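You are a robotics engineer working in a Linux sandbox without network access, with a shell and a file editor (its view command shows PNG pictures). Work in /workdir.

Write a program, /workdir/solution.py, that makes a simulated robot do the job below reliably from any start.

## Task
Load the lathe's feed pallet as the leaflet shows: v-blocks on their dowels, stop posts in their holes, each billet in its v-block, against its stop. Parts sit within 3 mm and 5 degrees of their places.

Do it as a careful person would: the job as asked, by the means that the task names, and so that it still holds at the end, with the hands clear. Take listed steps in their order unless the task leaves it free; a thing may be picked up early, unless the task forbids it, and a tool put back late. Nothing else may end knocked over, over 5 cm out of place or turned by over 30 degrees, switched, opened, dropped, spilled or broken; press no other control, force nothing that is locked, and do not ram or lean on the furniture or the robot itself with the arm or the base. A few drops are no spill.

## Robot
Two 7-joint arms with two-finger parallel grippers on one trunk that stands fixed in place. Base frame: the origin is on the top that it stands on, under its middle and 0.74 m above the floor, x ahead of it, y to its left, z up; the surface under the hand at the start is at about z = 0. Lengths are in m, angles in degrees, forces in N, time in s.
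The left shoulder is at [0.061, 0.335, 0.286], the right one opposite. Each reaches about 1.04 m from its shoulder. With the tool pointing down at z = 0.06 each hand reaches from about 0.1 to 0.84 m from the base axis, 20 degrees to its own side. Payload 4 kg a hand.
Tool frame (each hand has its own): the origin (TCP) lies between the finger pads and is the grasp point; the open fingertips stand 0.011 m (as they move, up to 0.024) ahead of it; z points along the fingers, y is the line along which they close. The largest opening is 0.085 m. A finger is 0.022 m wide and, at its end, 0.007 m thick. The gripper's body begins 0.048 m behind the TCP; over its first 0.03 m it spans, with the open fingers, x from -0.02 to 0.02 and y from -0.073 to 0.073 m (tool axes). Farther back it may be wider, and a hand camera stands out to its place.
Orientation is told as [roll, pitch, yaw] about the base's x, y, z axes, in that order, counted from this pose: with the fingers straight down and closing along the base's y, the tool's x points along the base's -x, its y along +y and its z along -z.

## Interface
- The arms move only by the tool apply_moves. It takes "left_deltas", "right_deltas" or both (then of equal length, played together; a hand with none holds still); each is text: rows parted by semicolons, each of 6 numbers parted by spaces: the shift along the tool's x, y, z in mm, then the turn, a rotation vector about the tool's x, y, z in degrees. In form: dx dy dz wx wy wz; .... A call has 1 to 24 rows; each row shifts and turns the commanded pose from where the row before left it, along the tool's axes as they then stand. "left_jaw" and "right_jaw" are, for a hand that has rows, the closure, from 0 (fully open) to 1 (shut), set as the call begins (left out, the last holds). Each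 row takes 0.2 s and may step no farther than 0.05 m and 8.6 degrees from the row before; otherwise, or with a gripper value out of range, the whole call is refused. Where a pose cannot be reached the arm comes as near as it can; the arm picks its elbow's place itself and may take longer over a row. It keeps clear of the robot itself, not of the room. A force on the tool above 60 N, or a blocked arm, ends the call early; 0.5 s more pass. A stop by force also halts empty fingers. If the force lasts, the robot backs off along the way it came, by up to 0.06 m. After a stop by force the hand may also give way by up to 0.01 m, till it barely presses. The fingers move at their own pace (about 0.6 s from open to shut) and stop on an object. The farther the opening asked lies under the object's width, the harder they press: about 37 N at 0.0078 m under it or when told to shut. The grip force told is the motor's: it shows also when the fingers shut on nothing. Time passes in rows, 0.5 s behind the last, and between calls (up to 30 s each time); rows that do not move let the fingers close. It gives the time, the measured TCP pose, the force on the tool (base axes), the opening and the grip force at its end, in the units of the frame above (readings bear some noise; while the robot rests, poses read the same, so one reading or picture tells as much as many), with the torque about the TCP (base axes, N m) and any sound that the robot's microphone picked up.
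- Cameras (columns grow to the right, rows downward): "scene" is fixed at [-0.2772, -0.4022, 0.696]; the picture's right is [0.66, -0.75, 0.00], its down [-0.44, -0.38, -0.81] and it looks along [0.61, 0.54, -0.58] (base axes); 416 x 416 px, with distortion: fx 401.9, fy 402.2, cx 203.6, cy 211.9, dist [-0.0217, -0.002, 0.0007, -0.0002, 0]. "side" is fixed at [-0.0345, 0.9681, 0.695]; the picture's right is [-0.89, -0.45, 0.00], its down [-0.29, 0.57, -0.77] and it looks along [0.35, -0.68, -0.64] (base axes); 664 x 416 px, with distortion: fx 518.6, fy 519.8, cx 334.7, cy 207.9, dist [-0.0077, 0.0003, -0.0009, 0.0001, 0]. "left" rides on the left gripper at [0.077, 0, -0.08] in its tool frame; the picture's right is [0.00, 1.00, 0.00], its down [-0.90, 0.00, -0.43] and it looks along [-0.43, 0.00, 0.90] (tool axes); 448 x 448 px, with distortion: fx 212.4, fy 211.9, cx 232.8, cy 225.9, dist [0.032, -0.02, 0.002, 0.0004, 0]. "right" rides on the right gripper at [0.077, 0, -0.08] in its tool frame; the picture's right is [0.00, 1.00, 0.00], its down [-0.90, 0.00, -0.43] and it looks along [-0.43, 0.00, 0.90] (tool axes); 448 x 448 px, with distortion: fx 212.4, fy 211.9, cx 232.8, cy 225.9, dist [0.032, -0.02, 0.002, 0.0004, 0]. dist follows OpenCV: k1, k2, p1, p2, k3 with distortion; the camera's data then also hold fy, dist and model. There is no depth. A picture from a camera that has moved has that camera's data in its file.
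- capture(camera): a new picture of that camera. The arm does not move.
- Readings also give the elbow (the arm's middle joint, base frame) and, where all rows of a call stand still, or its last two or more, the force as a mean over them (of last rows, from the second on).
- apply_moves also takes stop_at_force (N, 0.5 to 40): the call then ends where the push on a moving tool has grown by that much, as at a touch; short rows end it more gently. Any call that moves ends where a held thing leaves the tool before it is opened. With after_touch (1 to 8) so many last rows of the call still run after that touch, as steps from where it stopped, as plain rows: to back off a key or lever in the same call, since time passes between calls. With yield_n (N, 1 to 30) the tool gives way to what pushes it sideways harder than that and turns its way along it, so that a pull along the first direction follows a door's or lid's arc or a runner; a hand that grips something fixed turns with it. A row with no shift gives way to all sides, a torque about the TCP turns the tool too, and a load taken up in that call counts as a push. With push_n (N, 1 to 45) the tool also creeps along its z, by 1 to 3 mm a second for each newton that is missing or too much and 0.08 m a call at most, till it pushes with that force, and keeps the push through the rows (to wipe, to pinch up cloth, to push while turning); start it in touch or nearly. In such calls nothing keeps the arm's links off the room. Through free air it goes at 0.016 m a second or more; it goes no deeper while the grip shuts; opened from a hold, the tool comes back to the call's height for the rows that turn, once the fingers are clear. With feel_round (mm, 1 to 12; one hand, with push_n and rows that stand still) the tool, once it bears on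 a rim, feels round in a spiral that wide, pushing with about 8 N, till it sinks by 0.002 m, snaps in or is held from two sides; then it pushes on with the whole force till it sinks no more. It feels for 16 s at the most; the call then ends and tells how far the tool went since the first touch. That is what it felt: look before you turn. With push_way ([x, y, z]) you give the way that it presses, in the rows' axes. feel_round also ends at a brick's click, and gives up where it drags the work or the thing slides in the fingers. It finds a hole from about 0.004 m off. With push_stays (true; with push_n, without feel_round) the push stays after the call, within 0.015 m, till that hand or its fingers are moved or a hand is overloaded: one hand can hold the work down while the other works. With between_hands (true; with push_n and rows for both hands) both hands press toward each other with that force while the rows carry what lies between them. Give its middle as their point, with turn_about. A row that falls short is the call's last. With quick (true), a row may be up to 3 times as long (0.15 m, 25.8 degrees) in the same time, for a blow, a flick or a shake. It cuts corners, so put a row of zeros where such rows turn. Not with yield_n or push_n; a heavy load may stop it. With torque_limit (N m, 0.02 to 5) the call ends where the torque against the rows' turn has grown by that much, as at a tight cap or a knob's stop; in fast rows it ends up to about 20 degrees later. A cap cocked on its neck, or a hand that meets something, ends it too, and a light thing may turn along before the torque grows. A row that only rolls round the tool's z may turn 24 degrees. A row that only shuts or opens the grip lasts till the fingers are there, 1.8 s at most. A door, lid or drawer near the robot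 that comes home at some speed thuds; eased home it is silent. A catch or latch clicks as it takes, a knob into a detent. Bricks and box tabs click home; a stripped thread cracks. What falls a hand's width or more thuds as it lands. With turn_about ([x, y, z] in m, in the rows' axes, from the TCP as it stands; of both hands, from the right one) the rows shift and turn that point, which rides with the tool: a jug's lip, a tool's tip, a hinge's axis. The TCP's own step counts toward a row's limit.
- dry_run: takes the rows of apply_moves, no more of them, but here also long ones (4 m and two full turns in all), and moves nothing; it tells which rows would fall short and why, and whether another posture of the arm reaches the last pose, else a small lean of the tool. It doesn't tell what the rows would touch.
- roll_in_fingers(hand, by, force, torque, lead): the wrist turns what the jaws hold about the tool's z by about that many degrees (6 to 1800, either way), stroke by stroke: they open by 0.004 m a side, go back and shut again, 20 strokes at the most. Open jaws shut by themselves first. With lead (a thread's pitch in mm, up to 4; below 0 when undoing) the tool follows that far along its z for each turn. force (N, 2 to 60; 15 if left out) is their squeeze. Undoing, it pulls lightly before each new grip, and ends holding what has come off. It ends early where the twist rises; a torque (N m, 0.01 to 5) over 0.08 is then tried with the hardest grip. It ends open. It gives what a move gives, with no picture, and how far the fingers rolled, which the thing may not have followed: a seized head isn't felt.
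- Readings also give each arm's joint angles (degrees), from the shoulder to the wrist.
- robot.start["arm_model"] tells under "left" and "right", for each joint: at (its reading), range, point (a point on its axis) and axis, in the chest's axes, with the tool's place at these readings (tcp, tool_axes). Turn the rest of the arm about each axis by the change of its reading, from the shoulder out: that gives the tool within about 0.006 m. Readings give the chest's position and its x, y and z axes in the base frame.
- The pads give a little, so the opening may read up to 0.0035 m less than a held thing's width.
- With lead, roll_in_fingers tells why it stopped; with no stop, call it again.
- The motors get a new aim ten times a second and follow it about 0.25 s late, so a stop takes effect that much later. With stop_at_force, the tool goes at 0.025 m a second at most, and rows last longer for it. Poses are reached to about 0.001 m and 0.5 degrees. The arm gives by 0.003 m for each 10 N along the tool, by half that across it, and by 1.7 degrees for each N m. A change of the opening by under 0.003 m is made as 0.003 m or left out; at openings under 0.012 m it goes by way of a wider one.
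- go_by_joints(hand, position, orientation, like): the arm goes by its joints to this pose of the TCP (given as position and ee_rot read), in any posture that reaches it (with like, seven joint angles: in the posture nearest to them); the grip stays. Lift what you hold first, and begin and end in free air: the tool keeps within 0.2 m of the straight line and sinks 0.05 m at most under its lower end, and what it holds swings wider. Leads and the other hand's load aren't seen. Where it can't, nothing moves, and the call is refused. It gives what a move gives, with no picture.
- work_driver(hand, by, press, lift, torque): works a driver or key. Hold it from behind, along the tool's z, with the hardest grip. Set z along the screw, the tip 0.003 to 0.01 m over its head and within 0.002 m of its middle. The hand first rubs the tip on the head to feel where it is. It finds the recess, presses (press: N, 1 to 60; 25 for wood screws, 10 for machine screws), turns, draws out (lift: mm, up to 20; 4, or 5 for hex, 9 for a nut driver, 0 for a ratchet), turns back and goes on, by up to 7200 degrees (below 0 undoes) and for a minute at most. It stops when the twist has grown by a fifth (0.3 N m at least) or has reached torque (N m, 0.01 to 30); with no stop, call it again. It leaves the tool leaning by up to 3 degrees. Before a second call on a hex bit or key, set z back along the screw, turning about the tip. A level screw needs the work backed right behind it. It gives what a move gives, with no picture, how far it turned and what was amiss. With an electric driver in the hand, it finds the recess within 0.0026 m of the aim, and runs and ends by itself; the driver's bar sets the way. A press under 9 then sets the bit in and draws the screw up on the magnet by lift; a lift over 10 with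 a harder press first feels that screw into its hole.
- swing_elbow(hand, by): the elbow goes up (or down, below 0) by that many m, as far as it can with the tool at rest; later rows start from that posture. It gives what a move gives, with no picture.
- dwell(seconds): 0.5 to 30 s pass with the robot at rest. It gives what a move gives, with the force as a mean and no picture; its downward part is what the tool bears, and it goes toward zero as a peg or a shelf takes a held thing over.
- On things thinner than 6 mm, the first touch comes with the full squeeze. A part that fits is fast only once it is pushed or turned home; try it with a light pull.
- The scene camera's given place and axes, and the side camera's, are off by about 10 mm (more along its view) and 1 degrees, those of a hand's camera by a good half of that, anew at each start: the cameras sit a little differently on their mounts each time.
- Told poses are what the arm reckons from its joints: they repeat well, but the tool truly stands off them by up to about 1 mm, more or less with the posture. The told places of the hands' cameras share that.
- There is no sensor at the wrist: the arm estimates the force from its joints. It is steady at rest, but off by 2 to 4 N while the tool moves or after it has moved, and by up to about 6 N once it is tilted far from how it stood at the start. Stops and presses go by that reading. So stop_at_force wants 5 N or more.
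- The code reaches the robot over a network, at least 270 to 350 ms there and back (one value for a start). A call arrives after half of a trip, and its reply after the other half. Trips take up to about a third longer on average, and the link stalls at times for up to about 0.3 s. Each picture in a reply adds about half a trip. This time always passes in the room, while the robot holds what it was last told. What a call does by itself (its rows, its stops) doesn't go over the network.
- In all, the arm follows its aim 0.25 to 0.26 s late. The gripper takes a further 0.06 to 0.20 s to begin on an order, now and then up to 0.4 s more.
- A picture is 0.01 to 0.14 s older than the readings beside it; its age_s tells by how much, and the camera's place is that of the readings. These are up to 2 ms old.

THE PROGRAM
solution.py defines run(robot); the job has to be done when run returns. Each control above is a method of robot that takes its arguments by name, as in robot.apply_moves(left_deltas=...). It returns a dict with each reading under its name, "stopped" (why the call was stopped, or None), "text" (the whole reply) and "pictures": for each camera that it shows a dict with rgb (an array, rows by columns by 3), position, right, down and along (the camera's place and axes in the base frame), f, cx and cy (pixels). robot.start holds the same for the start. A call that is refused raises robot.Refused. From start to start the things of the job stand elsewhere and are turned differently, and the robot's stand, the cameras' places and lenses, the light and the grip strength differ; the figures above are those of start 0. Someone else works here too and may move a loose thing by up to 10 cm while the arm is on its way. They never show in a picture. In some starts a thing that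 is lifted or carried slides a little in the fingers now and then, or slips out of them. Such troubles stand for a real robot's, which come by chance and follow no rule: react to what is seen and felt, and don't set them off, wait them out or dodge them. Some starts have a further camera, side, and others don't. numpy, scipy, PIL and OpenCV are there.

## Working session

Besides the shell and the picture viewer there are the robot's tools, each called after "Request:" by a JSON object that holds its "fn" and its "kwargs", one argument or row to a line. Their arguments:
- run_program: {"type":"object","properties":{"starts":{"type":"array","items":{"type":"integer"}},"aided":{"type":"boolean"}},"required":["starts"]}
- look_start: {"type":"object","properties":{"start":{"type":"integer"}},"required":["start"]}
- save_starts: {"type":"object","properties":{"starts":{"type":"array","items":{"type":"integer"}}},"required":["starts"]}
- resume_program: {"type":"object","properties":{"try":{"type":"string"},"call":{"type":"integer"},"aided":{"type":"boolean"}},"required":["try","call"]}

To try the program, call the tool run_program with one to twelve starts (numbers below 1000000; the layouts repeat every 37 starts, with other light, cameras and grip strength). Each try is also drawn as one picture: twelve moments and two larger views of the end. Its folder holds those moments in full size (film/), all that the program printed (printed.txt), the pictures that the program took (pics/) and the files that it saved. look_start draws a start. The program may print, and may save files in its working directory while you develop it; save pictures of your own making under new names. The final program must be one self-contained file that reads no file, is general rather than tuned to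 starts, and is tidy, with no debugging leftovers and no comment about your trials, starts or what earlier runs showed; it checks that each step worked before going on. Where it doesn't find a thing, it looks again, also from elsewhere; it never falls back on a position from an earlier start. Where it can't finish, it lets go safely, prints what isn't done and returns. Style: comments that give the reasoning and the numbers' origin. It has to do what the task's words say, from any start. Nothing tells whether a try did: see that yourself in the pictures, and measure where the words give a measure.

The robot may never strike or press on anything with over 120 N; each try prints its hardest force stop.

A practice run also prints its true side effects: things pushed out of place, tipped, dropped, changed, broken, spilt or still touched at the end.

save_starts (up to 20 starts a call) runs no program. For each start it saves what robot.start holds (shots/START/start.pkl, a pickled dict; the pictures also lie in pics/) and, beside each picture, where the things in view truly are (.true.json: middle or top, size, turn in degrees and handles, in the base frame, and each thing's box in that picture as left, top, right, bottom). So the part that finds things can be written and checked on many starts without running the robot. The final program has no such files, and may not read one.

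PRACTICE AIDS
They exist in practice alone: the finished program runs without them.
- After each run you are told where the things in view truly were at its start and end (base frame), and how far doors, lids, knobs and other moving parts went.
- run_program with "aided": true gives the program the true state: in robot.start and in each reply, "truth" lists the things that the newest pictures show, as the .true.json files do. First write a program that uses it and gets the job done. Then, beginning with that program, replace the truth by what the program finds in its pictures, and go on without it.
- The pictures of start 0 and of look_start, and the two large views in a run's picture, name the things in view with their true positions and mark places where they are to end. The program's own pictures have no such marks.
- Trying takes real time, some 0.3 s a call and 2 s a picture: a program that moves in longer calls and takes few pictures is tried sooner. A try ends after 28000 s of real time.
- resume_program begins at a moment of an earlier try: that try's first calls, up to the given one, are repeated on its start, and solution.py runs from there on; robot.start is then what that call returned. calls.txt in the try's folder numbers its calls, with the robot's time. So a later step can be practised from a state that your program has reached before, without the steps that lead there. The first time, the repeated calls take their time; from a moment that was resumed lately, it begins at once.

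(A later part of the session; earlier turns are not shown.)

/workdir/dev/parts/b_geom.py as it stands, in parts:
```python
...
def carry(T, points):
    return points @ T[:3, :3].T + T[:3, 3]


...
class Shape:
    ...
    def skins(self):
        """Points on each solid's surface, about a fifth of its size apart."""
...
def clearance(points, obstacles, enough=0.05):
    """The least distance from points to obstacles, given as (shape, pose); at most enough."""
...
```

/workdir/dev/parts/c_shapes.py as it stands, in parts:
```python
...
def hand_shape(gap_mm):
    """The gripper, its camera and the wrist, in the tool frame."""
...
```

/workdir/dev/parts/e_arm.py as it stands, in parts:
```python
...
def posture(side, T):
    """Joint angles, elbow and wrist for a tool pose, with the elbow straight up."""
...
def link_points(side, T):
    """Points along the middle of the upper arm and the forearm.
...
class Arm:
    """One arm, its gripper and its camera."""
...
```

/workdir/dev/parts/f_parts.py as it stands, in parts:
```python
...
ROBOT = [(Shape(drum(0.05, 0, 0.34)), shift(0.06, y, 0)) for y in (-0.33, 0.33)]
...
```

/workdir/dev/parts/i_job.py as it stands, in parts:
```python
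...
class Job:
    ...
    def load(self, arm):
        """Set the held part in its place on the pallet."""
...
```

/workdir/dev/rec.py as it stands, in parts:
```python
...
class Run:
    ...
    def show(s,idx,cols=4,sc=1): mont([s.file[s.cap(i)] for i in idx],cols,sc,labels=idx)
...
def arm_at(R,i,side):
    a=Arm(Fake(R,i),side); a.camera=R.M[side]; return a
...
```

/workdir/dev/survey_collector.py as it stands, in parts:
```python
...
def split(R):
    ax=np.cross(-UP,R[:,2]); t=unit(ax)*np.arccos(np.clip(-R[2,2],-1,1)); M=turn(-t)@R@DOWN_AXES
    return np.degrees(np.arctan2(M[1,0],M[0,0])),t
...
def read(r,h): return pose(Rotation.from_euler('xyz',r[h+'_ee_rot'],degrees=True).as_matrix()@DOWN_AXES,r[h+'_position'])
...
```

```bash
cd /workdir; cat dev/rec.py dev/lib.py dev/sub.py dev/brief.py dev/gaps.py dev/t_inhand.py dev/replay.py; ls runs | tail -30; ls runs/017_start21; ls dev
```

```text
exec(open('/workdir/dev/lib.py').read())
np.set_printoptions(suppress=True,precision=2,linewidth=160)
class Run:
    def __init__(s,run):
        s.d=glob.glob(f'/workdir/runs/{run}')[0]; s.C=pickle.load(open(s.d+'/calls.pkl','rb'))
        s.caps=[i+1 for i,c in enumerate(s.C) if c[0]=='capture']
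        fs=sorted((f for f in glob.glob(s.d+'/pics/*.png') if '/000_' not in f),key=lambda f:int(f.split('/')[-1].split('_')[0]))
        s.file=dict(zip(s.caps,fs)); s.M={h:Camera() for h in('left','right')}
        st=pickle.load(open(s.d+'/state.pkl','rb')); s.M['right'].mount,s.M['left'].mount=st['mounts'][0],st['mounts'][-1]
        s.log=open(s.d+'/log.txt').read().split('\n')
        for h in s.M: s.M[h].bench=bench_tones([v for v in map(s.view,s.caps[:8]) if v.side==h])
    def picture(s,i):
        n,k,r=s.C[i-1]; side=k['camera']; p=dict(r['pictures'][side]); p['rgb']=cv2.imread(s.file[i])[...,::-1]
        gap=next((c[2][side+'_finger_gap'] for c in s.C[i-2::-1] if side+'_finger_gap' in c[2]),.085)
        return p,gap,side,r.get('truth')
    def view(s,i):
        p,gap,side,t=s.picture(i); v=View(p,gap,s.M[side]); v.side=side; v.truth=t; v.i=i; v.gap=gap; return v
    def cap(s,i): return max(c for c in s.caps if c<=i)
    def show(s,idx,cols=4,sc=1): mont([s.file[s.cap(i)] for i in idx],cols,sc,labels=idx)
def near(v,name,pt=None):
    ts=[t for t in v.truth if name in t['name']]
    pt=carry(v.hand,np.array([0,0,.03])) if pt is None else pt
    return min(ts,key=lambda t:norm(np.array(t['centre'])-pt))
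def cpose(t,shape):
    T=tpose(t); return shift(np.array(t['centre'])-carry(T,shape.middle))@T
def scene_of(R):
    """Scene as begin() would have it, from the recorded views."""
    f=R.d+'/scene.pkl'; S=Scene()
    if not glob.glob(f):
        n=int([l for l in R.log if ' mount ' in l][-1].split()[0])
        V=[R.view(i) for i in R.caps if i<=n]
        assert S.find_fixtures(V[:8])
        S.pallet.pose=max((fit_pose(V[8:],S.pallet.shape,S.pallet.pose@turn(a*Z),(.005,.005,.001,0,0,1)) for a in (0,180)),key=lambda r:r[1])[0]
        S.refine_fixtures(V)
        for p in S.missing(): S.find(p,V,S.bench)
        pickle.dump((S.pallet.pose,S.rack.pose,[T for s,T in S.fixtures if s is LEAFLET],[p.pose for p in S.parts]),open(f,'wb'))
    S.pallet.pose,S.rack.pose,L,P=pickle.load(open(f,'rb')); S.furnish(L)
    for p,T in zip(S.parts,P): p.pose=T
    return S
class Fake:
    def __init__(s,R,i):
        s.start={}
        for c in R.C[:i]: s.start.update(c[2])
def arm_at(R,i,side):
    a=Arm(Fake(R,i),side); a.camera=R.M[side]; return a
def snaps(R,tag=None): return [s for s in pickle.load(open(R.d+'/state.pkl','rb'))['snaps'] if tag in (None,s['tag'])]
_S=[]
def restore(s):
    if not _S: _S.append(Scene())
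    S=_S[0]; S.pallet.pose,S.rack.pose=s['pallet'],s['rack']; S.furnish(s['leaflets'])
    for p,q in zip(S.parts,s['parts']): p.pose,p.done,p.held,p.failures=q
    return S,S.parts[s['part']]
import glob,pickle,sys,json,time
sys.path.insert(0,'/workdir/dev')
from mont import mont
for _f in sorted(glob.glob('/workdir/dev/parts/*.py')): exec(compile(open(_f).read(),_f,'exec'))
def draw(view,items,sc=3,crop=True,others=(),pad=14):
    im=cv2.resize(view.rgb[...,::-1].clip(0,255).astype(np.uint8),None,fx=sc,fy=sc,interpolation=cv2.INTER_CUBIC); alls=[]
    for shape,T in items:
        eye=carry(inv(T),view.eye[:3,3]); e=shape.outline(eye)[:,:3] if len(shape.edges) else shape.skin
        e=e[~shape.hides(eye,e,-0.0005)]; p=carry(T,e)
        if len(shape.edges): p=p[view.sees(p,others)]
        uv=view.project(p); alls.append(uv)
        for u,v in (uv+.5)*sc-.5:
            if abs(u)<9999 and abs(v)<9999: cv2.circle(im,(int(round(u)),int(round(v))),1,(255,0,255),-1)
    if crop:
        uv=np.vstack(alls)
        if len(uv):
            a=np.clip(uv.min(0)-pad,0,440).astype(int)*sc; b=np.clip(uv.max(0)+pad,8,448).astype(int)*sc; im=im[a[1]:b[1],a[0]:b[0]]
    return im
def truth(s):
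    T={}
    for f in glob.glob(f'/workdir/shots/{s}/pics/*.true.json'):
        for t in json.load(open(f))['things']: T[(t['name'],tuple(t['centre']))]=t
    return list(T.values())
def tpose(t):
    c=np.array(t['centre']); n=t['name']
    if 'billet' in n: return shift(c)@turn(t['yaw']*Z)@turn(90*Y)
    if 'post' in n: return shift(c[0],c[1],t['foot_top_z'][0]+SPIGOT)
    return shift(c[0],c[1],t['foot_top_z'][0])@turn(t['yaw']*Z)
def sub(p,pairs):
    p='/workdir/dev/parts/'+p if '/' not in p else p; s=open(p).read()
    for a,b in pairs:
        if isinstance(a,tuple): i=s.index(a[0]); j=s.index(a[1],i); s=s[:i]+b+s[j:]
        else:
            assert a in s,a; s=s.replace(a,b)
    open(p,'w').write(s)
import sys,glob,re
# brief.py RUN [starts]: only the notable lines
for d in sorted(glob.glob(f'/workdir/runs/{sys.argv[1]}_start*'),key=lambda d:int(d.split('start')[1])):
    s=d.split('start')[1]
    if len(sys.argv)>2 and s not in sys.argv[2:]: continue
    print('==',s)
    last=None
    for l in open(d+'/log.txt'):
        l=l.rstrip(); keep=any(k in l for k in ('TROUBLE','NOT SEATED','HUNT','ASIDE','FEEL','GONE','Error','File','cpu','SOUND'))
        m=re.search(r'TRUESLIDE.*world \(([^)]*)\)',l)
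        if m and sum(float(x)**2 for x in m.group(1).split())>3.5**2: keep=True
        m=re.search(r'(refit|inhand|pallet|stopgap).* err\(([^)]*)\)',l)
        if m and sum(float(x)**2 for x in m.group(2).split())>3**2: keep=True
        m=re.search(r'search.* err\(([^)]*)\)',l)
        if m and sum(float(x)**2 for x in m.group(1).split())>12**2 or 'search' in l and 'None' in l: keep=True
        m=re.search(r'plan [a-z -]*\d? (\d+\.\d+|inf)',l)
        if m and float(m.group(1))>6: keep=True
        if keep and l.split(' ',2)[-1]!=last: print(' ',l[:150]); last=l.split(' ',2)[-1]
exec(open('/workdir/dev/rec.py').read())
# true gap between each billet and its post at the end, from the aided truth
G=[]
for d in sorted(glob.glob(f'/workdir/runs/{sys.argv[1]}_start*')):
    C=pickle.load(open(d+'/calls.pkl','rb')); L=open(d+'/log.txt').read().split('\n'); out=[]
    for m,ln in (('alumin',.12),('copper',.08),('nylon',.12),('steel',.08),('brass',.12)):
        for c in C[::-1]:
            T=c[2].get('truth') or []; b=[t for t in T if m in t['name']]; ps=[t for t in T if 'post' in t['name']]
            if not b or not ps: continue
            b=b[0]; a=turn(b['yaw']*Z)[:3,0]; D=[np.array(p['centre'])-b['centre'] for p in ps]; k=np.argmin([abs(np.cross(a,x)[2]) for x in D])
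            if abs(np.cross(a,D[k])[2])>.01: continue
            g=(norm(D[k][:2])-ln/2-.008)*1e3; seen=[l.split('seen ')[1].split()[0] for l in L if 'stopgap '+m in l]
            if abs(g)<10: G.append(g); out.append('%s %.1f t%d [%s]'%(m[:3],g,ps[k]['tilt'],' '.join(seen[1:])))
            break
    print(d[-7:],' | '.join(out))
print(np.mean(G),np.std(G))
exec(open('/workdir/dev/rec.py').read())
def old(part,view,grip):
    ray = carry(grip, part.shape.middle) - view.camera.mount[:3, 3]
    axes = view.hand @ turn(angle_about(Z, ray, Y) * Y)
    (pose, support), wide = (fit_pose([view], part.shape, view.hand @ grip,(slide, 0.0005, slide * part.ranging, 0.7, tilt, 0.7), axes=axes) for slide, tilt in ((0.002, 2), (0.006, 10)))
    if wide[1] > support + 0.08: pose, support = wide
    return (inv(view.hand) @ pose if support>.4 else grip),support
def make(side,n=(0.001,2),w=(0.007,7),m=.05):
  def new(part,view,grip):
    axes = view.hand @ turn(angle_about(Z, -view.hand[2,:3]*(1,0,1), Y) * Y)
    s=side[type(part).__name__]
    (pose, support), wide = (fit_pose([view], part.shape, view.hand @ grip,(s, 0.0005, slide, 0.7, tilt, 0.7), axes=axes) for slide, tilt in (n,w))
    if wide[1] > support + m: pose, support = wide
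    return (inv(view.hand) @ pose if support>.4 else grip),support
  return new
M={'old':old,'a':make(dict(Block=.001,Post=.0002,Billet=.0003)),'b':make(dict(Block=.001,Post=.0005,Billet=.001))}
if __name__=='__main__':
  E={}
  for run in sys.argv[1:]:
    R=Run(run); prev=None
    for s in snaps(R,'inhand'):
        S,p=restore(s); v=R.view(s['call'])
        if prev is None or not np.array_equal(prev,s['grip0']): G={k:s['grip0'] for k in M}
        prev=s['grip0']; t=near(v,p.name[:6]); row=[]
        for k in M:
            G[k],sup=M[k](p,v,G[k]); T=v.hand@G[k]; e=(carry(T,p.shape.middle)-t['centre'])*1e3
            x=unit(np.cross(v.hand[:3,1],Z)); ax=T[:3,2]; tilt=np.degrees(np.arcsin(abs(ax[2])) if isinstance(p,Billet) else np.arccos(abs(ax[2])))
            row.append([e@x,e[2],tilt,sup]); E.setdefault((type(p).__name__,k),[]).append(row[-1])
        row=np.array(row); sl=(t['centre']-carry(v.hand@s['grip0'],p.shape.middle))[2]*1e3
        if abs(row[:,:2]).max()>2.6 or abs(sl)>3: print(run[4:],s['call'],p.name[:8],'slid %.0f tilt %d'%(sl,t['tilt']),*('| %.1f %.1f t%.0f s%.2f'%tuple(r) for r in row))
  for k,e in sorted(E.items()): e=np.array(e); print(k,len(e),'med',np.median(e,0),'mad*1.5',1.48*np.median(abs(e-np.median(e,0)),0))
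# replay.py RUN...: run the run's own program on its recorded replies, with the present overlay, to get snapshots
import sys,os,pickle,glob,cv2
for run in sys.argv[1:]:
    d='/workdir/runs/'+run; C=pickle.load(open(d+'/calls.pkl','rb'))
    src=open(d+'/solution.py').read().split('# ---- DEV OVERLAY')[0]+open('/workdir/dev/stub.py').read()
    fs=iter(sorted((f for f in glob.glob(d+'/pics/*.png') if '/000_' not in f),key=lambda f:int(f.split('/')[-1].split('_')[0])))
    class Robot:
        class Refused(Exception): pass
        start=pickle.load(open('/workdir/shots/%d/start.pkl'%(int(run.split('start')[1])%37),'rb')); i=0
        def __getattr__(s,n):
            def f(**k):
                m,_,r=C[s.i]; s.i+=1; assert m==n,(s.i,m,n)
                if n=='capture': r['pictures'][k['camera']]['rgb']=cv2.imread(next(fs))[...,::-1]
                if s.i>int(os.environ.get('UPTO',9999)): raise RuntimeError
                return r
            return f
    os.makedirs('/tmp/rp/'+run,exist_ok=True); os.chdir('/tmp/rp/'+run); G={'__name__':'x'}; exec(compile(src,'s','exec'),G); G['TRIES']=3; G['run'](Robot())
    os.system(f'cp state.pkl {d}/state.pkl; wc -l log.txt {d}/log.txt | head -2; diff log.txt {d}/log.txt | wc -l')
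010_start0
010_start1
010_start2
010_start3
011_start10
011_start11
011_start4
011_start5
011_start6
011_start7
011_start8
011_start9
012_start2
012_start5
013_start5
014_start5
015_start5
016_start2
017_start10
017_start12
017_start13
017_start21
017_start24
017_start3
017_start30
017_start4
017_start6
017_start7
017_start8
017_start9
calls.pkl
calls.txt
film
film.png
log.txt
pics
printed.txt
solution.py
state.pkl
a.png
b.png
ba.py
bak
base.py
brief.py
build.sh
cal.pkl
cam.py
data.py
gaps.py
he0.pkl
kin0.py
lib.py
mkcal.py
mont.py
old_job.py
old_view.py
parts
rec.py
replay.py
side0.png
side1.png
side2.png
stub.py
sub.py
survey_collector.py
t_find.py
t_fit.py
t_fit2.py
t_fix.py
t_inhand.py
t_model.py
t_plan.py
t_scene.py
t_vis.py
tab.py
x_capture.py
```

View /workdir/start0/pics/000_side.png

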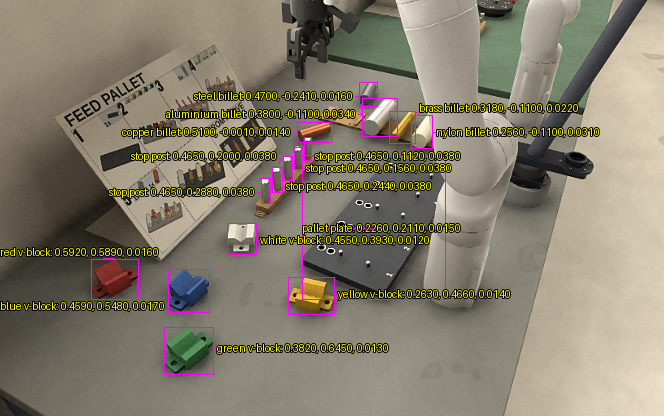

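```bash
cd /workdir; python3 dev/brief.py 017 4 13 21 | cut -c1-140 | head -90; grep -l "robot's body" runs/017*/log.txt; grep -h STOP runs/01[127]*/log.txt | cut -c1-260 | sort -k4 | uniq -c -f3 | head
```

```text
== 4
  30 52s search pallet 0.50 (268.3 110.9 11.4) up(0.0 0.0 1.0) err(-8.7 -1.1 -3.6) tilt 0
  98 218s TRUESLIDE red v-block world (0.6 1.3 -3.6) tool (1.4 -1.2 3.4) tilt 1 foot/top [0.075, 0.107]
  100 221s TRUESLIDE red v-block world (0.9 1.2 -3.8) tool (1.6 -1.0 3.7) tilt 0 foot/top [0.038, 0.07]
  109 234s plan yellow v-block 6.08 right [0.59, 78.93, 0.03, 3.3, -24.78, 187.6] (0.048, 0.064, False)
  137 289s TROUBLE the right hand fell short
  138 291s plan yellow v-block 6.49 left [0.27, 60.76, 0.03, -15.22, 31.52, 205.77] (0.048, 0.064, False)
  145 313s refit yellow v-block 0.77 moved(2.7 1.5 -1.3)0.5deg err(1.1 -2.8 -0.4) tilt 0
  155 339s TROUBLE the right hand fell short
  156 341s plan yellow v-block 6.41 left [0.27, 60.74, 0.03, -15.52, 31.37, 206.32] (0.048, 0.064, False)
  279 580s inhand stop post 5 0.66/0.70 moved(4.7 -0.1 3.2)0.5deg err(3.6 -4.6 6.2) tilt 0 gap 16.0
  279 580s TRUESLIDE stop post 5 world (-0.4 1.1 -9.4) tool (-1.1 -0.5 9.4) tilt 0 foot/top [0.057, 0.122]
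  281 583s inhand stop post 5 0.66/0.66 moved(-0.3 0.4 -0.2)3.2deg err(2.8 -4.7 6.9) tilt 1 gap 16.0
  281 583s TRUESLIDE stop post 5 world (-0.1 1.3 -9.9) tool (-1.0 -0.8 9.9) tilt 1 foot/top [0.02, 0.085]
  285 588s TROUBLE the right hand fell short
  286 590s ASIDE stop post 5
  290 600s inhand stop post 5 0.77/0.77 moved(-0.9 0.0 -0.5)2.0deg err(-3.6 -4.0 7.0) tilt 2 gap 16.0
  290 600s TRUESLIDE stop post 5 world (1.5 0.9 -9.3) tool (-2.1 -0.8 9.2) tilt 2 foot/top [0.053, 0.118]
  400 821s SOUND heard: thud
  400 821s TROUBLE the right hand was stopped in row 6 (right hand): the held thing left the tool; the commanded pose is now the measured on
  401 822s HUNT copper billet
  460 947s NOT SEATED stop post 3 0.4mm 0.3deg
  460 947s NOT SEATED brass billet 2.5mm 0.3deg
  460 947s plan stop post 3 inf
  460 947s TROUBLE there is no way to take the stop post 3
  460 947s plan stop post 3 inf
  460 947s TROUBLE there is no way to take the stop post 3
  460 947s plan stop post 3 inf
  460 947s TROUBLE there is no way to take the stop post 3
  460 947s plan stop post 3 inf
  460 947s TROUBLE there is no way to take the stop post 3
  460 947s plan stop post 3 inf
  460 947s TROUBLE there is no way to take the stop post 3
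  460 947s plan stop post 3 inf
  460 947s TROUBLE there is no way to take the stop post 3
  462 988s cpu 1625
== 13
  30 55s search pallet 0.34 (219.8 218.7 16.6) up(0.0 0.0 1.0) err(-2.2 2.7 1.6) tilt 0
  228 478s inhand stop post 4 0.49/0.80 moved(7.2 0.4 4.6)3.8deg err(5.3 0.8 6.2) tilt 1 gap 16.0
  228 478s TRUESLIDE stop post 4 world (1.2 -0.6 -11.6) tool (2.7 0.8 11.4) tilt 1 foot/top [0.054, 0.119]
  230 482s inhand stop post 4 0.70/0.70 moved(-0.1 -0.1 -0.1)0.3deg err(5.0 -1.9 6.5) tilt 4 gap 16.0
  230 482s TRUESLIDE stop post 4 world (1.0 -1.1 -11.4) tool (2.2 0.6 11.3) tilt 4 foot/top [0.06, 0.126]
  232 484s inhand stop post 4 0.68/0.70 moved(0.3 -0.0 0.2)0.7deg err(4.8 -1.4 6.7) tilt 4 gap 16.0
  232 484s TRUESLIDE stop post 4 world (1.6 -1.7 -11.8) tool (2.9 1.0 11.7) tilt 4 foot/top [0.019, 0.085]
  241 499s refit stop post 4 0.33 moved(1.5 -1.7 -1.0)0.9deg err(-11.2 21.7 11.6) tilt 90
  241 499s NOT SEATED stop post 4 0.2mm 0.0deg
  244 503s search stop post 4 0.22 None
  244 503s GONE stop post 4
  244 503s TROUBLE the stop post 4 is not where it was
  244 503s HUNT stop post 4
  250 526s search stop post 4 0.31 (174.2 267.3 17.1) up(-1.0 -0.0 -0.0) err(-8.8 2.3 -9.9) tilt 90
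  250 526s plan stop post 4 inf
  275 602s TROUBLE there is no way to take the stop post 4
  276 620s plan stop post 4 inf
  276 620s TROUBLE there is no way to take the stop post 4
  276 620s plan stop post 4 inf
  276 620s TROUBLE there is no way to take the stop post 4
  276 620s plan stop post 4 inf
  276 620s TROUBLE there is no way to take the stop post 4
  279 664s cpu 135
== 21
  30 52s search pallet 0.43 (261.2 207.6 4.5) up(0.0 -0.0 1.0) err(-4.8 6.6 -10.5) tilt 0
  267 539s TROUBLE lifting the aluminium billet, the hand was stopped in row 7 (right hand): the held thing left the tool; the commanded pos
  268 541s HUNT aluminium billet
  275 560s search aluminium billet 0.47 (384.0 -97.7 17.2) up(-1.0 -0.0 -0.1) err(4.0 -3.7 -16.8) tilt 26
  275 560s GONE aluminium billet
  279 566s refit aluminium billet 0.51 moved(0.8 0.1 -1.3)3.7deg err(4.9 -3.7 -18.1) tilt 26
  286 583s inhand aluminium billet 0.28/0.44 moved(-5.8 -0.1 -4.5)14.1deg err(9.7 1.8 -14.4) tilt 26 gap 44.6
  286 583s TRUESLIDE aluminium billet world (-4.1 -0.8 19.1) tool (3.9 -0.1 -19.1) tilt 26 foot/top [0.112, 0.175]
  286 583s TROUBLE held as it is, the aluminium billet cannot be set down there
  287 586s ASIDE aluminium billet
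  290 595s inhand aluminium billet 0.43/0.43 moved(0.0 -0.1 0.0)0.2deg err(0.9 -7.4 -16.2) tilt 29 gap 44.6
  290 595s TRUESLIDE aluminium billet world (-1.0 0.7 19.3) tool (5.2 -1.0 -18.6) tilt 29 foot/top [0.054, 0.141]
  317 645s NOT SEATED aluminium billet 2.5mm 0.1deg
  340 685s plan nylon billet 15.28 right [0.29, -13.66, 0.04, 13.06, 45.92, 139.45] (0.04, 0.047, False)
  363 753s plan nylon billet 15.27 right [0.29, -13.66, 0.04, 13.06, 45.92, 139.45] (0.04, 0.047, False)
  368 791s plan nylon billet 15.29 right [0.29, -13.94, 0.04, 12.83, 45.98, 139.73] (0.04, 0.047, False)
  372 828s TROUBLE the fingers did not close on the nylon billet as they should
  373 831s plan nylon billet 15.69 right [0.29, -13.94, 0.04, 12.83, 45.98, 319.73] (0.04, 0.047, False)
  379 871s plan nylon billet inf
  379 871s TROUBLE there is no way to take the nylon billet
  380 904s plan nylon billet inf
  380 904s TROUBLE there is no way to take the nylon billet
  381 935s plan nylon billet inf
  381 935s TROUBLE there is no way to take the nylon billet
  382 967s plan nylon billet inf
  382 967s TROUBLE there is no way to take the nylon billet
  383 998s plan nylon billet inf
  383 998s TROUBLE there is no way to take the nylon billet
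  384 1029s plan nylon billet inf
      2 229 511s STOP stopped in row 2 (right hand): it sank and bears again, or is held from two sides; the commanded pose is now the measured one
      1 154 342s STOP stopped in row 22 (left hand): the held thing left the tool; the commanded pose is now the measured one
      1 371 825s STOP stopped in row 3 (right hand): the held thing left the tool; the commanded pose is now the measured one
      1 79 192s STOP stopped in row 6 (left hand): the held thing left the tool; the commanded pose is now the measured one
      1 400 821s STOP stopped in row 6 (right hand): the held thing left the tool; the commanded pose is now the measured one
      4 149 332s STOP stopped in row 7 (right hand): the held thing left the tool; the commanded pose is now the measured one
```

```bash
cd /workdir; cat > dev/t_body.py <<'E'
exec(open('/workdir/dev/rec.py').read())
class F:
    def __init__(s,d): s.start=d
rows=[]
for d in sorted(glob.glob('/workdir/runs/01[127]_start*')):
    C=pickle.load(open(d+'/calls.pkl','rb'))
    for i,(n,k,r) in enumerate(C):
        if n!='apply_moves': continue
        side='left' if 'left_deltas' in k else 'right'
        a=Arm(F(r),side); T=a.pose
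        bad='out of reach' in r['text'] or 'would meet' in r['text']
        hs=hand_shape(85)
        c=[[clearance(carry(T,np.vstack(sk)),[o],0.2) for o in ROBOT] for sk in (hs.skins[:6],hs.skins[6:])]
        own=1 if side=='left' else 0
        c=np.array(c)[:,[own,1-own,2]]*1e3
        l=np.array([clearance(link_points(side,T),[o],0.3) for o in ROBOT])[[own,1-own,2]]*1e3
        if bad or c.min()<45:
            print(d[-11:],i+1,side,'BAD' if bad else '   ',T[:3,3],'fingers',c[0].round(),'body',c[1].round(),'links',l.round(),[x[:200] for x in r['text'].split('\n') if 'out of reach' in x or 'would meet' in x] if bad else '')
E
python3 dev/t_body.py | cut -c1-330 | head -50
```

```text
/012_start2 302 right     [0.22 0.28 0.14] fingers [200.  70. 200.] body [200.  38. 200.] links [136. 102. 280.] 
/012_start2 304 right     [0.22 0.28 0.1 ] fingers [200.  73. 200.] body [200.  42. 200.] links [144.  83. 265.] 
/012_start2 306 right     [0.22 0.28 0.09] fingers [200.  73. 200.] body [200.  42. 200.] links [145.  87. 261.] 
/012_start2 307 right     [0.22 0.28 0.09] fingers [200.  73. 200.] body [200.  42. 200.] links [145.  85. 261.] 
/012_start2 308 right     [0.22 0.28 0.09] fingers [200.  74. 200.] body [200.  42. 200.] links [145.  86. 261.] 
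/012_start2 309 right     [0.22 0.28 0.09] fingers [200.  73. 200.] body [200.  42. 200.] links [145.  85. 261.] 
/012_start2 310 right     [0.22 0.28 0.08] fingers [200.  74. 200.] body [200.  42. 200.] links [147.  86. 251.] 
017_start10 331 left     [ 0.11 -0.17  0.14] fingers [200.  59.  68.] body [200.  31.  95.] links [132. 110. 284.] 
017_start10 334 left     [ 0.04 -0.22  0.07] fingers [200.  51. 135.] body [200.  17.  50.] links [123. 137. 206.] 
017_start10 336 left     [ 0.04 -0.22  0.06] fingers [200.  51. 133.] body [200.  18.  49.] links [125. 139. 194.] 
017_start10 337 left     [ 0.05 -0.22  0.04] fingers [200.  53. 132.] body [200.  17.  48.] links [132. 136. 167.] 
017_start10 338 left     [ 0.05 -0.22  0.04] fingers [200.  53. 132.] body [200.  17.  47.] links [132. 136. 167.] 
017_start10 339 left     [ 0.05 -0.22  0.1 ] fingers [200.  54. 131.] body [200.  18.  47.] links [122. 137. 227.] 
017_start12 299 left     [ 0.17 -0.17  0.12] fingers [200. 100. 106.] body [200.  29. 134.] links [119. 103. 268.] 
017_start12 301 left     [ 0.13 -0.11  0.07] fingers [200. 116.  37.] body [200.  71.  65.] links [123. 147. 219.] 
017_start12 303 left     [ 0.13 -0.11  0.06] fingers [200. 115.  37.] body [200.  70.  65.] links [120. 144. 208.] 
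017_start12 304 left     [ 0.13 -0.11  0.06] fingers [200. 116.  36.] body [200.  72.  64.] links [120. 146. 209.] 
017_start12 305 left     [ 0.13 -0.11  0.03] fingers [200. 116.  36.] body [200.  72.  64.] links [122. 146. 181.] 
017_start12 306 left     [ 0.13 -0.11  0.04] fingers [200. 116.  36.] body [200.  72.  64.] links [122. 148. 182.] 
017_start12 307 left     [ 0.13 -0.11  0.1 ] fingers [200. 117.  36.] body [200.  73.  65.] links [129. 148. 242.] 
017_start13 166 left     [0.17 0.06 0.07] fingers [186. 200.  56.] body [194. 200.  37.] links [153. 300. 220.] 
017_start13 167 left     [0.17 0.06 0.07] fingers [186. 200.  56.] body [194. 200.  37.] links [153. 300. 220.] 
017_start13 205 right     [0.14 0.1  0.13] fingers [200. 160.  45.] body [200. 125.  79.] links [156. 189. 284.] 
017_start13 206 right     [0.16 0.21 0.14] fingers [200.  84. 132.] body [200.  45. 148.] links [127. 105. 284.] 
017_start13 208 right     [0.16 0.21 0.09] fingers [200.  83. 133.] body [200.  43. 148.] links [120. 101. 242.] 
017_start13 210 right     [0.16 0.21 0.09] fingers [200.  83. 134.] body [200.  43. 150.] links [122. 103. 237.] 
017_start13 211 right     [0.16 0.21 0.09] fingers [200.  83. 134.] body [200.  43. 151.] links [122. 103. 237.] 
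017_start13 212 right     [0.16 0.21 0.07] fingers [200.  84. 133.] body [200.  44. 148.] links [125. 104. 221.] 
017_start13 213 right     [0.16 0.21 0.07] fingers [200.  84. 133.] body [200.  44. 148.] links [125. 104. 221.] 
017_start13 214 right     [0.16 0.21 0.11] fingers [200.  84. 133.] body [200.  44. 149.] links [121. 104. 261.] 
017_start13 216 right     [0.16 0.21 0.13] fingers [200.  84. 133.] body [200.  44. 148.] links [126. 104. 281.] 
017_start13 227 right     [0.17 0.29 0.13] fingers [200.  42. 200.] body [200.  14. 200.] links [145. 107. 267.] 
017_start13 229 right     [0.16 0.29 0.14] fingers [200.  45. 200.] body [200.   7. 200.] links [138. 108. 277.] 
017_start13 231 right     [0.16 0.29 0.1 ] fingers [200.  45. 200.] body [200.   7. 200.] links [143.  80. 269.] 
017_start13 233 right     [0.16 0.29 0.1 ] fingers [200.  45. 200.] body [200.   6. 200.] links [144.  82. 268.] 
017_start13 234 right     [0.16 0.29 0.1 ] fingers [200.  45. 200.] body [200.   7. 200.] links [143.  83. 268.] 
017_start13 235 right     [0.16 0.29 0.1 ] fingers [200.  46. 200.] body [200.   8. 200.] links [143.  83. 268.] 
017_start13 236 right     [0.16 0.29 0.09] fingers [200.  45. 200.] body [200.   7. 200.] links [144.  82. 266.] 
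017_start13 237 right     [0.16 0.29 0.08] fingers [200.  46. 200.] body [200.   8. 200.] links [147.  83. 249.] 
017_start13 238 right     [0.16 0.29 0.08] fingers [200.  46. 200.] body [200.   8. 200.] links [147.  83. 249.] 
017_start13 239 right     [0.16 0.29 0.1 ] fingers [200.  47. 200.] body [200.   9. 200.] links [142.  84. 272.] 
017_start13 241 right     [0.16 0.29 0.12] fingers [200.  47. 200.] body [200.   8. 200.] links [139.  92. 275.] 
017_start13 242 right     [0.14 0.22 0.15] fingers [200.  57. 135.] body [200.  34. 174.] links [129. 122. 300.] 
017_start13 243 right     [0.14 0.22 0.16] fingers [200.  56. 137.] body [200.  32. 175.] links [131. 130. 300.] 
017_start13 263 right     [0.15 0.36 0.13] fingers [200.   6. 200.] body [200.   1. 200.] links [160. 110. 244.] 
017_start13 265 right     [0.15 0.36 0.1 ] fingers [200.   7. 200.] body [200.   2. 200.] links [164. 112. 237.] 
017_start13 267 right     [0.15 0.36 0.09] fingers [200.   7. 200.] body [200.   4. 200.] links [165. 116. 235.] 
017_start13 268 right     [0.15 0.36 0.09] fingers [200.   6. 200.] body [200.   3. 200.] links [164. 114. 236.] 
017_start13 269 right     [0.15 0.36 0.09] fingers [200.   8. 200.] body [200.   3. 200.] links [164. 115. 236.] 
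017_start13 270 right     [0.15 0.36 0.09] fingers [200.   7. 200.] body [200.   3. 200.] links [164. 112. 236.] 
```

```bash
cd /workdir; python3 dev/t_body.py | grep BAD | cut -c1-420; python3 - <<'E'
exec(open('/workdir/dev/rec.py').read())
R=Run('017_start4')
for i in (135,136,137,153,154,155,283,284,285):
    n,k,r=R.C[i-1]
    if n!='apply_moves': continue
    print(i,r['right_position'],r['right_joint angles'],r['right_elbow'],r['left_elbow'], posture('right',arm_at(R,i,'right').pose)[0].round())
print(R.C[136][2]['text'][:900])
E
```

```text
017_start21 366 right BAD [ 0.15 -0.27  0.08] fingers [  8. 200. 200.] body [ 68. 200. 200.] links [123. 300. 300.] ["right hand out of reach, approached as far as the arm can: row 3 (row 3: the arm would meet the robot's body; short by 0.007 m and 0.0 degrees)"]
017_start21 370 right BAD [ 0.14 -0.28  0.05] fingers [ -4. 200. 200.] body [ 56. 200. 200.] links [124. 300. 300.] ["right hand out of reach, approached as far as the arm can: row 3 (row 3: the arm would meet the robot's body; short by 0.005 m and 0.0 degrees)"]
017_start21 377 right BAD [ 0.15 -0.27  0.08] fingers [ 10. 200. 200.] body [ 69. 200. 200.] links [124. 300. 300.] ["right hand out of reach, approached as far as the arm can: row 3 (row 3: the arm would meet the robot's body; short by 0.01 m and 0.0 degrees)"]
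/017_start4 133 right BAD [0.19 0.38 0.08] fingers [200.   8. 200.] body [200.  31. 200.] links [142.  98. 231.] ["right hand out of reach, approached as far as the arm can: row 3 (row 3: the arm would meet the robot's body; short by 0.012 m and 0.0 degrees)"]
/017_start4 134 right BAD [0.19 0.38 0.08] fingers [200.   8. 200.] body [200.  31. 200.] links [142.  99. 230.] ["right hand out of reach, approached as far as the arm can: row 1 (row 1: the arm would meet the robot's body; short by 0.01 m and 0.0 degrees)"]
/017_start4 135 right BAD [0.19 0.38 0.08] fingers [200.   8. 200.] body [200.  31. 200.] links [142.  99. 230.] ["right hand out of reach, approached as far as the arm can: row 1 (row 1: the arm would meet the robot's body; short by 0.011 m and 0.0 degrees)"]
/017_start4 136 right BAD [0.19 0.38 0.08] fingers [200.   8. 200.] body [200.  31. 200.] links [142.  99. 230.] ["right hand out of reach, approached as far as the arm can: row 1 (row 1: the arm would meet the robot's body; short by 0.011 m and 0.0 degrees)"]
/017_start4 137 right BAD [0.19 0.38 0.08] fingers [200.   8. 200.] body [200.  31. 200.] links [142.  99. 230.] ["right hand out of reach, approached as far as the arm can: row 1 (row 1: the arm would meet the robot's body; short by 0.011 m and 0.0 degrees)"]
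/017_start4 151 right BAD [0.19 0.38 0.07] fingers [200.  10. 200.] body [200.  37. 200.] links [143. 102. 224.] ["right hand out of reach, approached as far as the arm can: row 3 (row 3: the arm would meet the robot's body; short by 0.008 m and 0.0 degrees)"]
/017_start4 152 right BAD [0.19 0.38 0.07] fingers [200.   7. 200.] body [200.  34. 200.] links [143.  98. 223.] ["right hand out of reach, approached as far as the arm can: row 1 (row 1: the arm would meet the robot's body; short by 0.007 m and 0.0 degrees)"]
/017_start4 153 right BAD [0.19 0.38 0.07] fingers [200.   7. 200.] body [200.  34. 200.] links [143.  97. 223.] ["right hand out of reach, approached as far as the arm can: row 1 (row 1: the arm would meet the robot's body; short by 0.006 m and 0.0 degrees)"]
/017_start4 154 right BAD [0.19 0.38 0.07] fingers [200.   7. 200.] body [200.  34. 200.] links [143.  97. 223.] ["right hand out of reach, approached as far as the arm can: row 1 (row 1: the arm would meet the robot's body; short by 0.007 m and 0.0 degrees)"]
/017_start4 155 right BAD [0.19 0.38 0.07] fingers [200.   7. 200.] body [200.  34. 200.] links [143.  97. 223.] ["right hand out of reach, approached as far as the arm can: row 1 (row 1: the arm would meet the robot's body; short by 0.007 m and 0.0 degrees)"]
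135 [0.1904, 0.3789, 0.0807] [66.1, 55.2, -23.9, 72.0, 28.3, 32.6, -10.5] [0.205, -0.018, 0.5281] [0.0721, 0.3509, 0.706] [78. 52.  0. 73. -7. 30. 14.]
136 [0.1904, 0.3789, 0.0807] [66.1, 55.2, -23.9, 72.0, 28.3, 32.6, -10.5] [0.205, -0.018, 0.5281] [0.0721, 0.3509, 0.706] [78. 52.  0. 73. -7. 30. 14.]
137 [0.1904, 0.3789, 0.0806] [66.1, 55.2, -23.9, 72.0, 28.3, 32.6, -10.5] [0.205, -0.018, 0.5281] [0.0721, 0.3509, 0.706] [78. 53.  0. 73. -8. 30. 14.]
153 [0.1892, 0.3773, 0.0714] [80.6, 53.1, 5.0, 73.2, -15.0, 29.9, -159.9] [0.121, 0.0009, 0.538] [0.0731, 0.3509, 0.7062] [  78.   53.    0.   73.   -7.   29. -166.]
154 [0.1892, 0.3773, 0.0714] [80.6, 53.1, 5.0, 73.2, -15.0, 29.9, -159.9] [0.121, 0.0009, 0.538] [0.0731, 0.3509, 0.7062] [  78.   53.    0.   73.   -7.   29. -166.]
155 [0.1892, 0.3773, 0.0714] [80.6, 53.1, 5.0, 73.2, -15.0, 29.9, -159.9] [0.121, 0.0009, 0.538] [0.0731, 0.3509, 0.7062] [  78.   53.    0.   73.   -7.   29. -166.]
283 [0.1766, 0.2527, 0.0945] [85.2, 50.7, 11.3, 68.0, -7.3, 63.4, -122.6] [0.0931, -0.005, 0.5512] [0.0779, 0.349, 0.7059] [  80.   51.    0.   68.    2.   63. -129.]
284 [0.1761, 0.2529, 0.0945] [85.6, 50.7, 11.6, 68.1, -7.0, 63.2, -123.1] [0.0899, -0.0049, 0.5508] [0.0779, 0.349, 0.7059] [  80.   51.    0.   68.    3.   63. -130.]
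285 [0.1764, 0.253, 0.0939] [85.3, 50.8, 11.4, 68.0, -7.2, 63.4, -122.8] [0.0921, -0.0051, 0.5511] [0.0779, 0.349, 0.7059] [  80.   51.    0.   68.    3.   63. -129.]
time: 289.0
left_position: [0.2294, 0.624, 0.4008]
left_ee_rot: [0.2, 0.2, -120.1]
left_ft_force: [-0.7, -0.1, 0.1]
left_torque: [-0.17, -0.19, 0.08]
left_finger_gap: 0.0852
left_grasp_force: 0.0
left_joint angles: [-45.5, 2.9, 16.1, 86.4, -1.0, 90.6, 1.7]
left_elbow: [0.0721, 0.3509, 0.706]
right_position: [0.1904, 0.3789, 0.0806]
right_ee_rot: [-0.2, 25.1, -93.6]
right_ft_force: [0.2, 0.7, 0.1]
right_torque: [-0.23, -0.13, 0.07]
right_finger_gap: 0.064
right_grasp_force: 0.1
right_joint angles: [66.1, 55.2, -23.9, 72.0, 28.3, 32.6, -10.5]
right_elbow: [0.205, -0.018, 0.5281]
right hand out of reach, approached as far as the arm can: row 1 (row 1: the arm would meet the robot's body; short by 0.011 m and 0.0 degrees)
right joints allow a turn about the tool's z of: [210.0, -30.0]
chest position: [-0.0001, 0.0, 0.2859]
chest axes: [[1.0, 0.0, 0.0], [0.0, 1.0, 0.0], [0.0, 0.0, 1.0]]
```

```bash
cd /workdir; python3 - <<'E'
exec(open('/workdir/dev/rec.py').read())
R=Run('017_start21')
print(R.caps[-12:])
R.show([R.caps[5],R.caps[6],363,368,R.caps[-1],R.caps[-2]],3,1)
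E
cat dev/mont.py; ls shots | wc -l; cat dev/t_plan.py dev/t_scene.py
```

```text
[335, 339, 342, 344, 352, 354, 358, 362, 365, 368, 376, 379]
import cv2,sys,numpy as np
def mont(ims,cols,scale=1,out='dev/a.png',labels=None):
    o=[]
    for i,a in enumerate(ims):
        if isinstance(a,str): a=cv2.imread(a)
        a=cv2.resize(a,None,fx=scale,fy=scale,interpolation=cv2.INTER_CUBIC if scale>1 else cv2.INTER_AREA)
        if labels: cv2.putText(a,str(labels[i]),(3,16),0,0.55,(0,0,255),2)
        o.append(a)
    H=max(a.shape[0] for a in o);W=max(a.shape[1] for a in o)
    o=[cv2.copyMakeBorder(a,0,H-a.shape[0],0,W-a.shape[1],0) for a in o]
    while len(o)%cols:o.append(np.zeros_like(o[0]))
    cv2.imwrite(out,np.vstack([np.hstack(o[i:i+cols]) for i in range(0,len(o),cols)]))
if __name__=='__main__':
    f=sys.argv[3:]; mont(f,int(sys.argv[1]),float(sys.argv[2]),labels=[x.split('/')[-1][:-4] for x in f])
37
exec(open('/workdir/dev/lib.py').read())
def world(s):
    T=truth(s); pallet=Thing('pallet','pallet',pallet_shape(),[]); parts=make_parts(); posts=[t for t in T if 'post' in t['name']]
    P=np.array([t['centre'] for t in posts]); c=P.mean(0)*[1,1,0]
    for th in (pallet,*parts):
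        th.pose=tpose(posts.pop() if isinstance(th,Post) else [t for t in T if th.name[:6] in t['name']][0])
        if th is not pallet: th.pose=th.normal(th.pose)
    F=shift(c)@turn((0 if np.ptp(P[:,0])<.05 else -90)*Z)
    fix=ROBOT+[(rack_shape(),F),(WALL,F),(BILLET_RACK,F),(leaflet_shape(),F@shift(.075,.05,0))]
    return pallet,parts,fix
if __name__=='__main__':
  for s in (map(int,sys.argv[1:]) if len(sys.argv)>1 else range(37)):
    pallet,parts,fix=world(s); out=[]; t0=time.time()
    for p in parts:
        obs=fix+[(t.shape,t.pose) for t in (pallet,*parts) if t is not p]
        b=best_move(p,[(0,pallet.pose@p.place)],obs,lambda s,T:0)
        out.append('%s%.1f'%(b[1][0].upper(),b[0]) if len(b)>1 else '--'+p.name[:4]+'--'); p.pose=pallet.pose@p.place
    print(s,' '.join(out),'%.0fs'%(time.time()-t0),flush=True)
exec(open('/workdir/dev/data.py').read())
only=[int(a) for a in sys.argv[1:]]
for s,V,M,T in dataset():
    if only and s not in only: continue
    t0=time.time(); S=Scene(); sv=[v for v in V if v.tag=='survey']
    for h in M: M[h].bench=bench_tones([v for v in sv if v.side==h])
    ok=S.find_fixtures(sv); out='%d %s'%(s,ok)
    P=[tpose(t) for t in T if 'pallet' in t['name']][0]
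    Q=np.array([t['centre'] for t in T if 'post' in t['name']]); F=shift(Q.mean(0)*[1,1,0])@turn((0 if np.ptp(Q[:,0])<.05 else -90)*Z)
    e=lambda A,B:'None' if A is None else '%.0fmm/%.1f'%(apart(A,B)[0]*1e3,apart(A,B)[1])
    out+=' pal %s rack %s %.0fs|'%(e(S.pallet.pose,P),e(S.rack.pose,F),time.time()-t0)
    if ok:
        for h in M:
            m,pose,sup=fit_mount([v for v in V if v.side==h and v.tag=='calib'],S.pallet.shape,S.pallet.pose); M[h].mount=m; S.pallet.pose=pose; out+=' %.2f'%sup
        S.refine_fixtures(V); L=[twist(inv(F)@T_)[[0,1,5]].round(3) for sh,T_ in S.fixtures if sh is LEAFLET]
        out+=' pal %s rack %s leaf %s %.0fs|'%(e(S.pallet.pose,P),e(S.rack.pose,F),L,time.time()-t0)
        for p in S.missing():
            S.find(p,V,S.bench); t=[t for t in T if t['name']==p.name][0]
            if p.pose is None: out+=' %s:NONE'%p.colour; continue
            err=norm(carry(p.pose,p.shape.middle)-t['centre'])*1e3; dy=abs((heading(p.pose[:3,0 if isinstance(p,Block) else 2])-t['yaw']+90)%180-90)
            if err>4 or dy>4: out+=' %s:E%.0f/Y%.0f'%(p.colour,err,dy)
    print(out,'%.0fs'%(time.time()-t0),flush=True)
```

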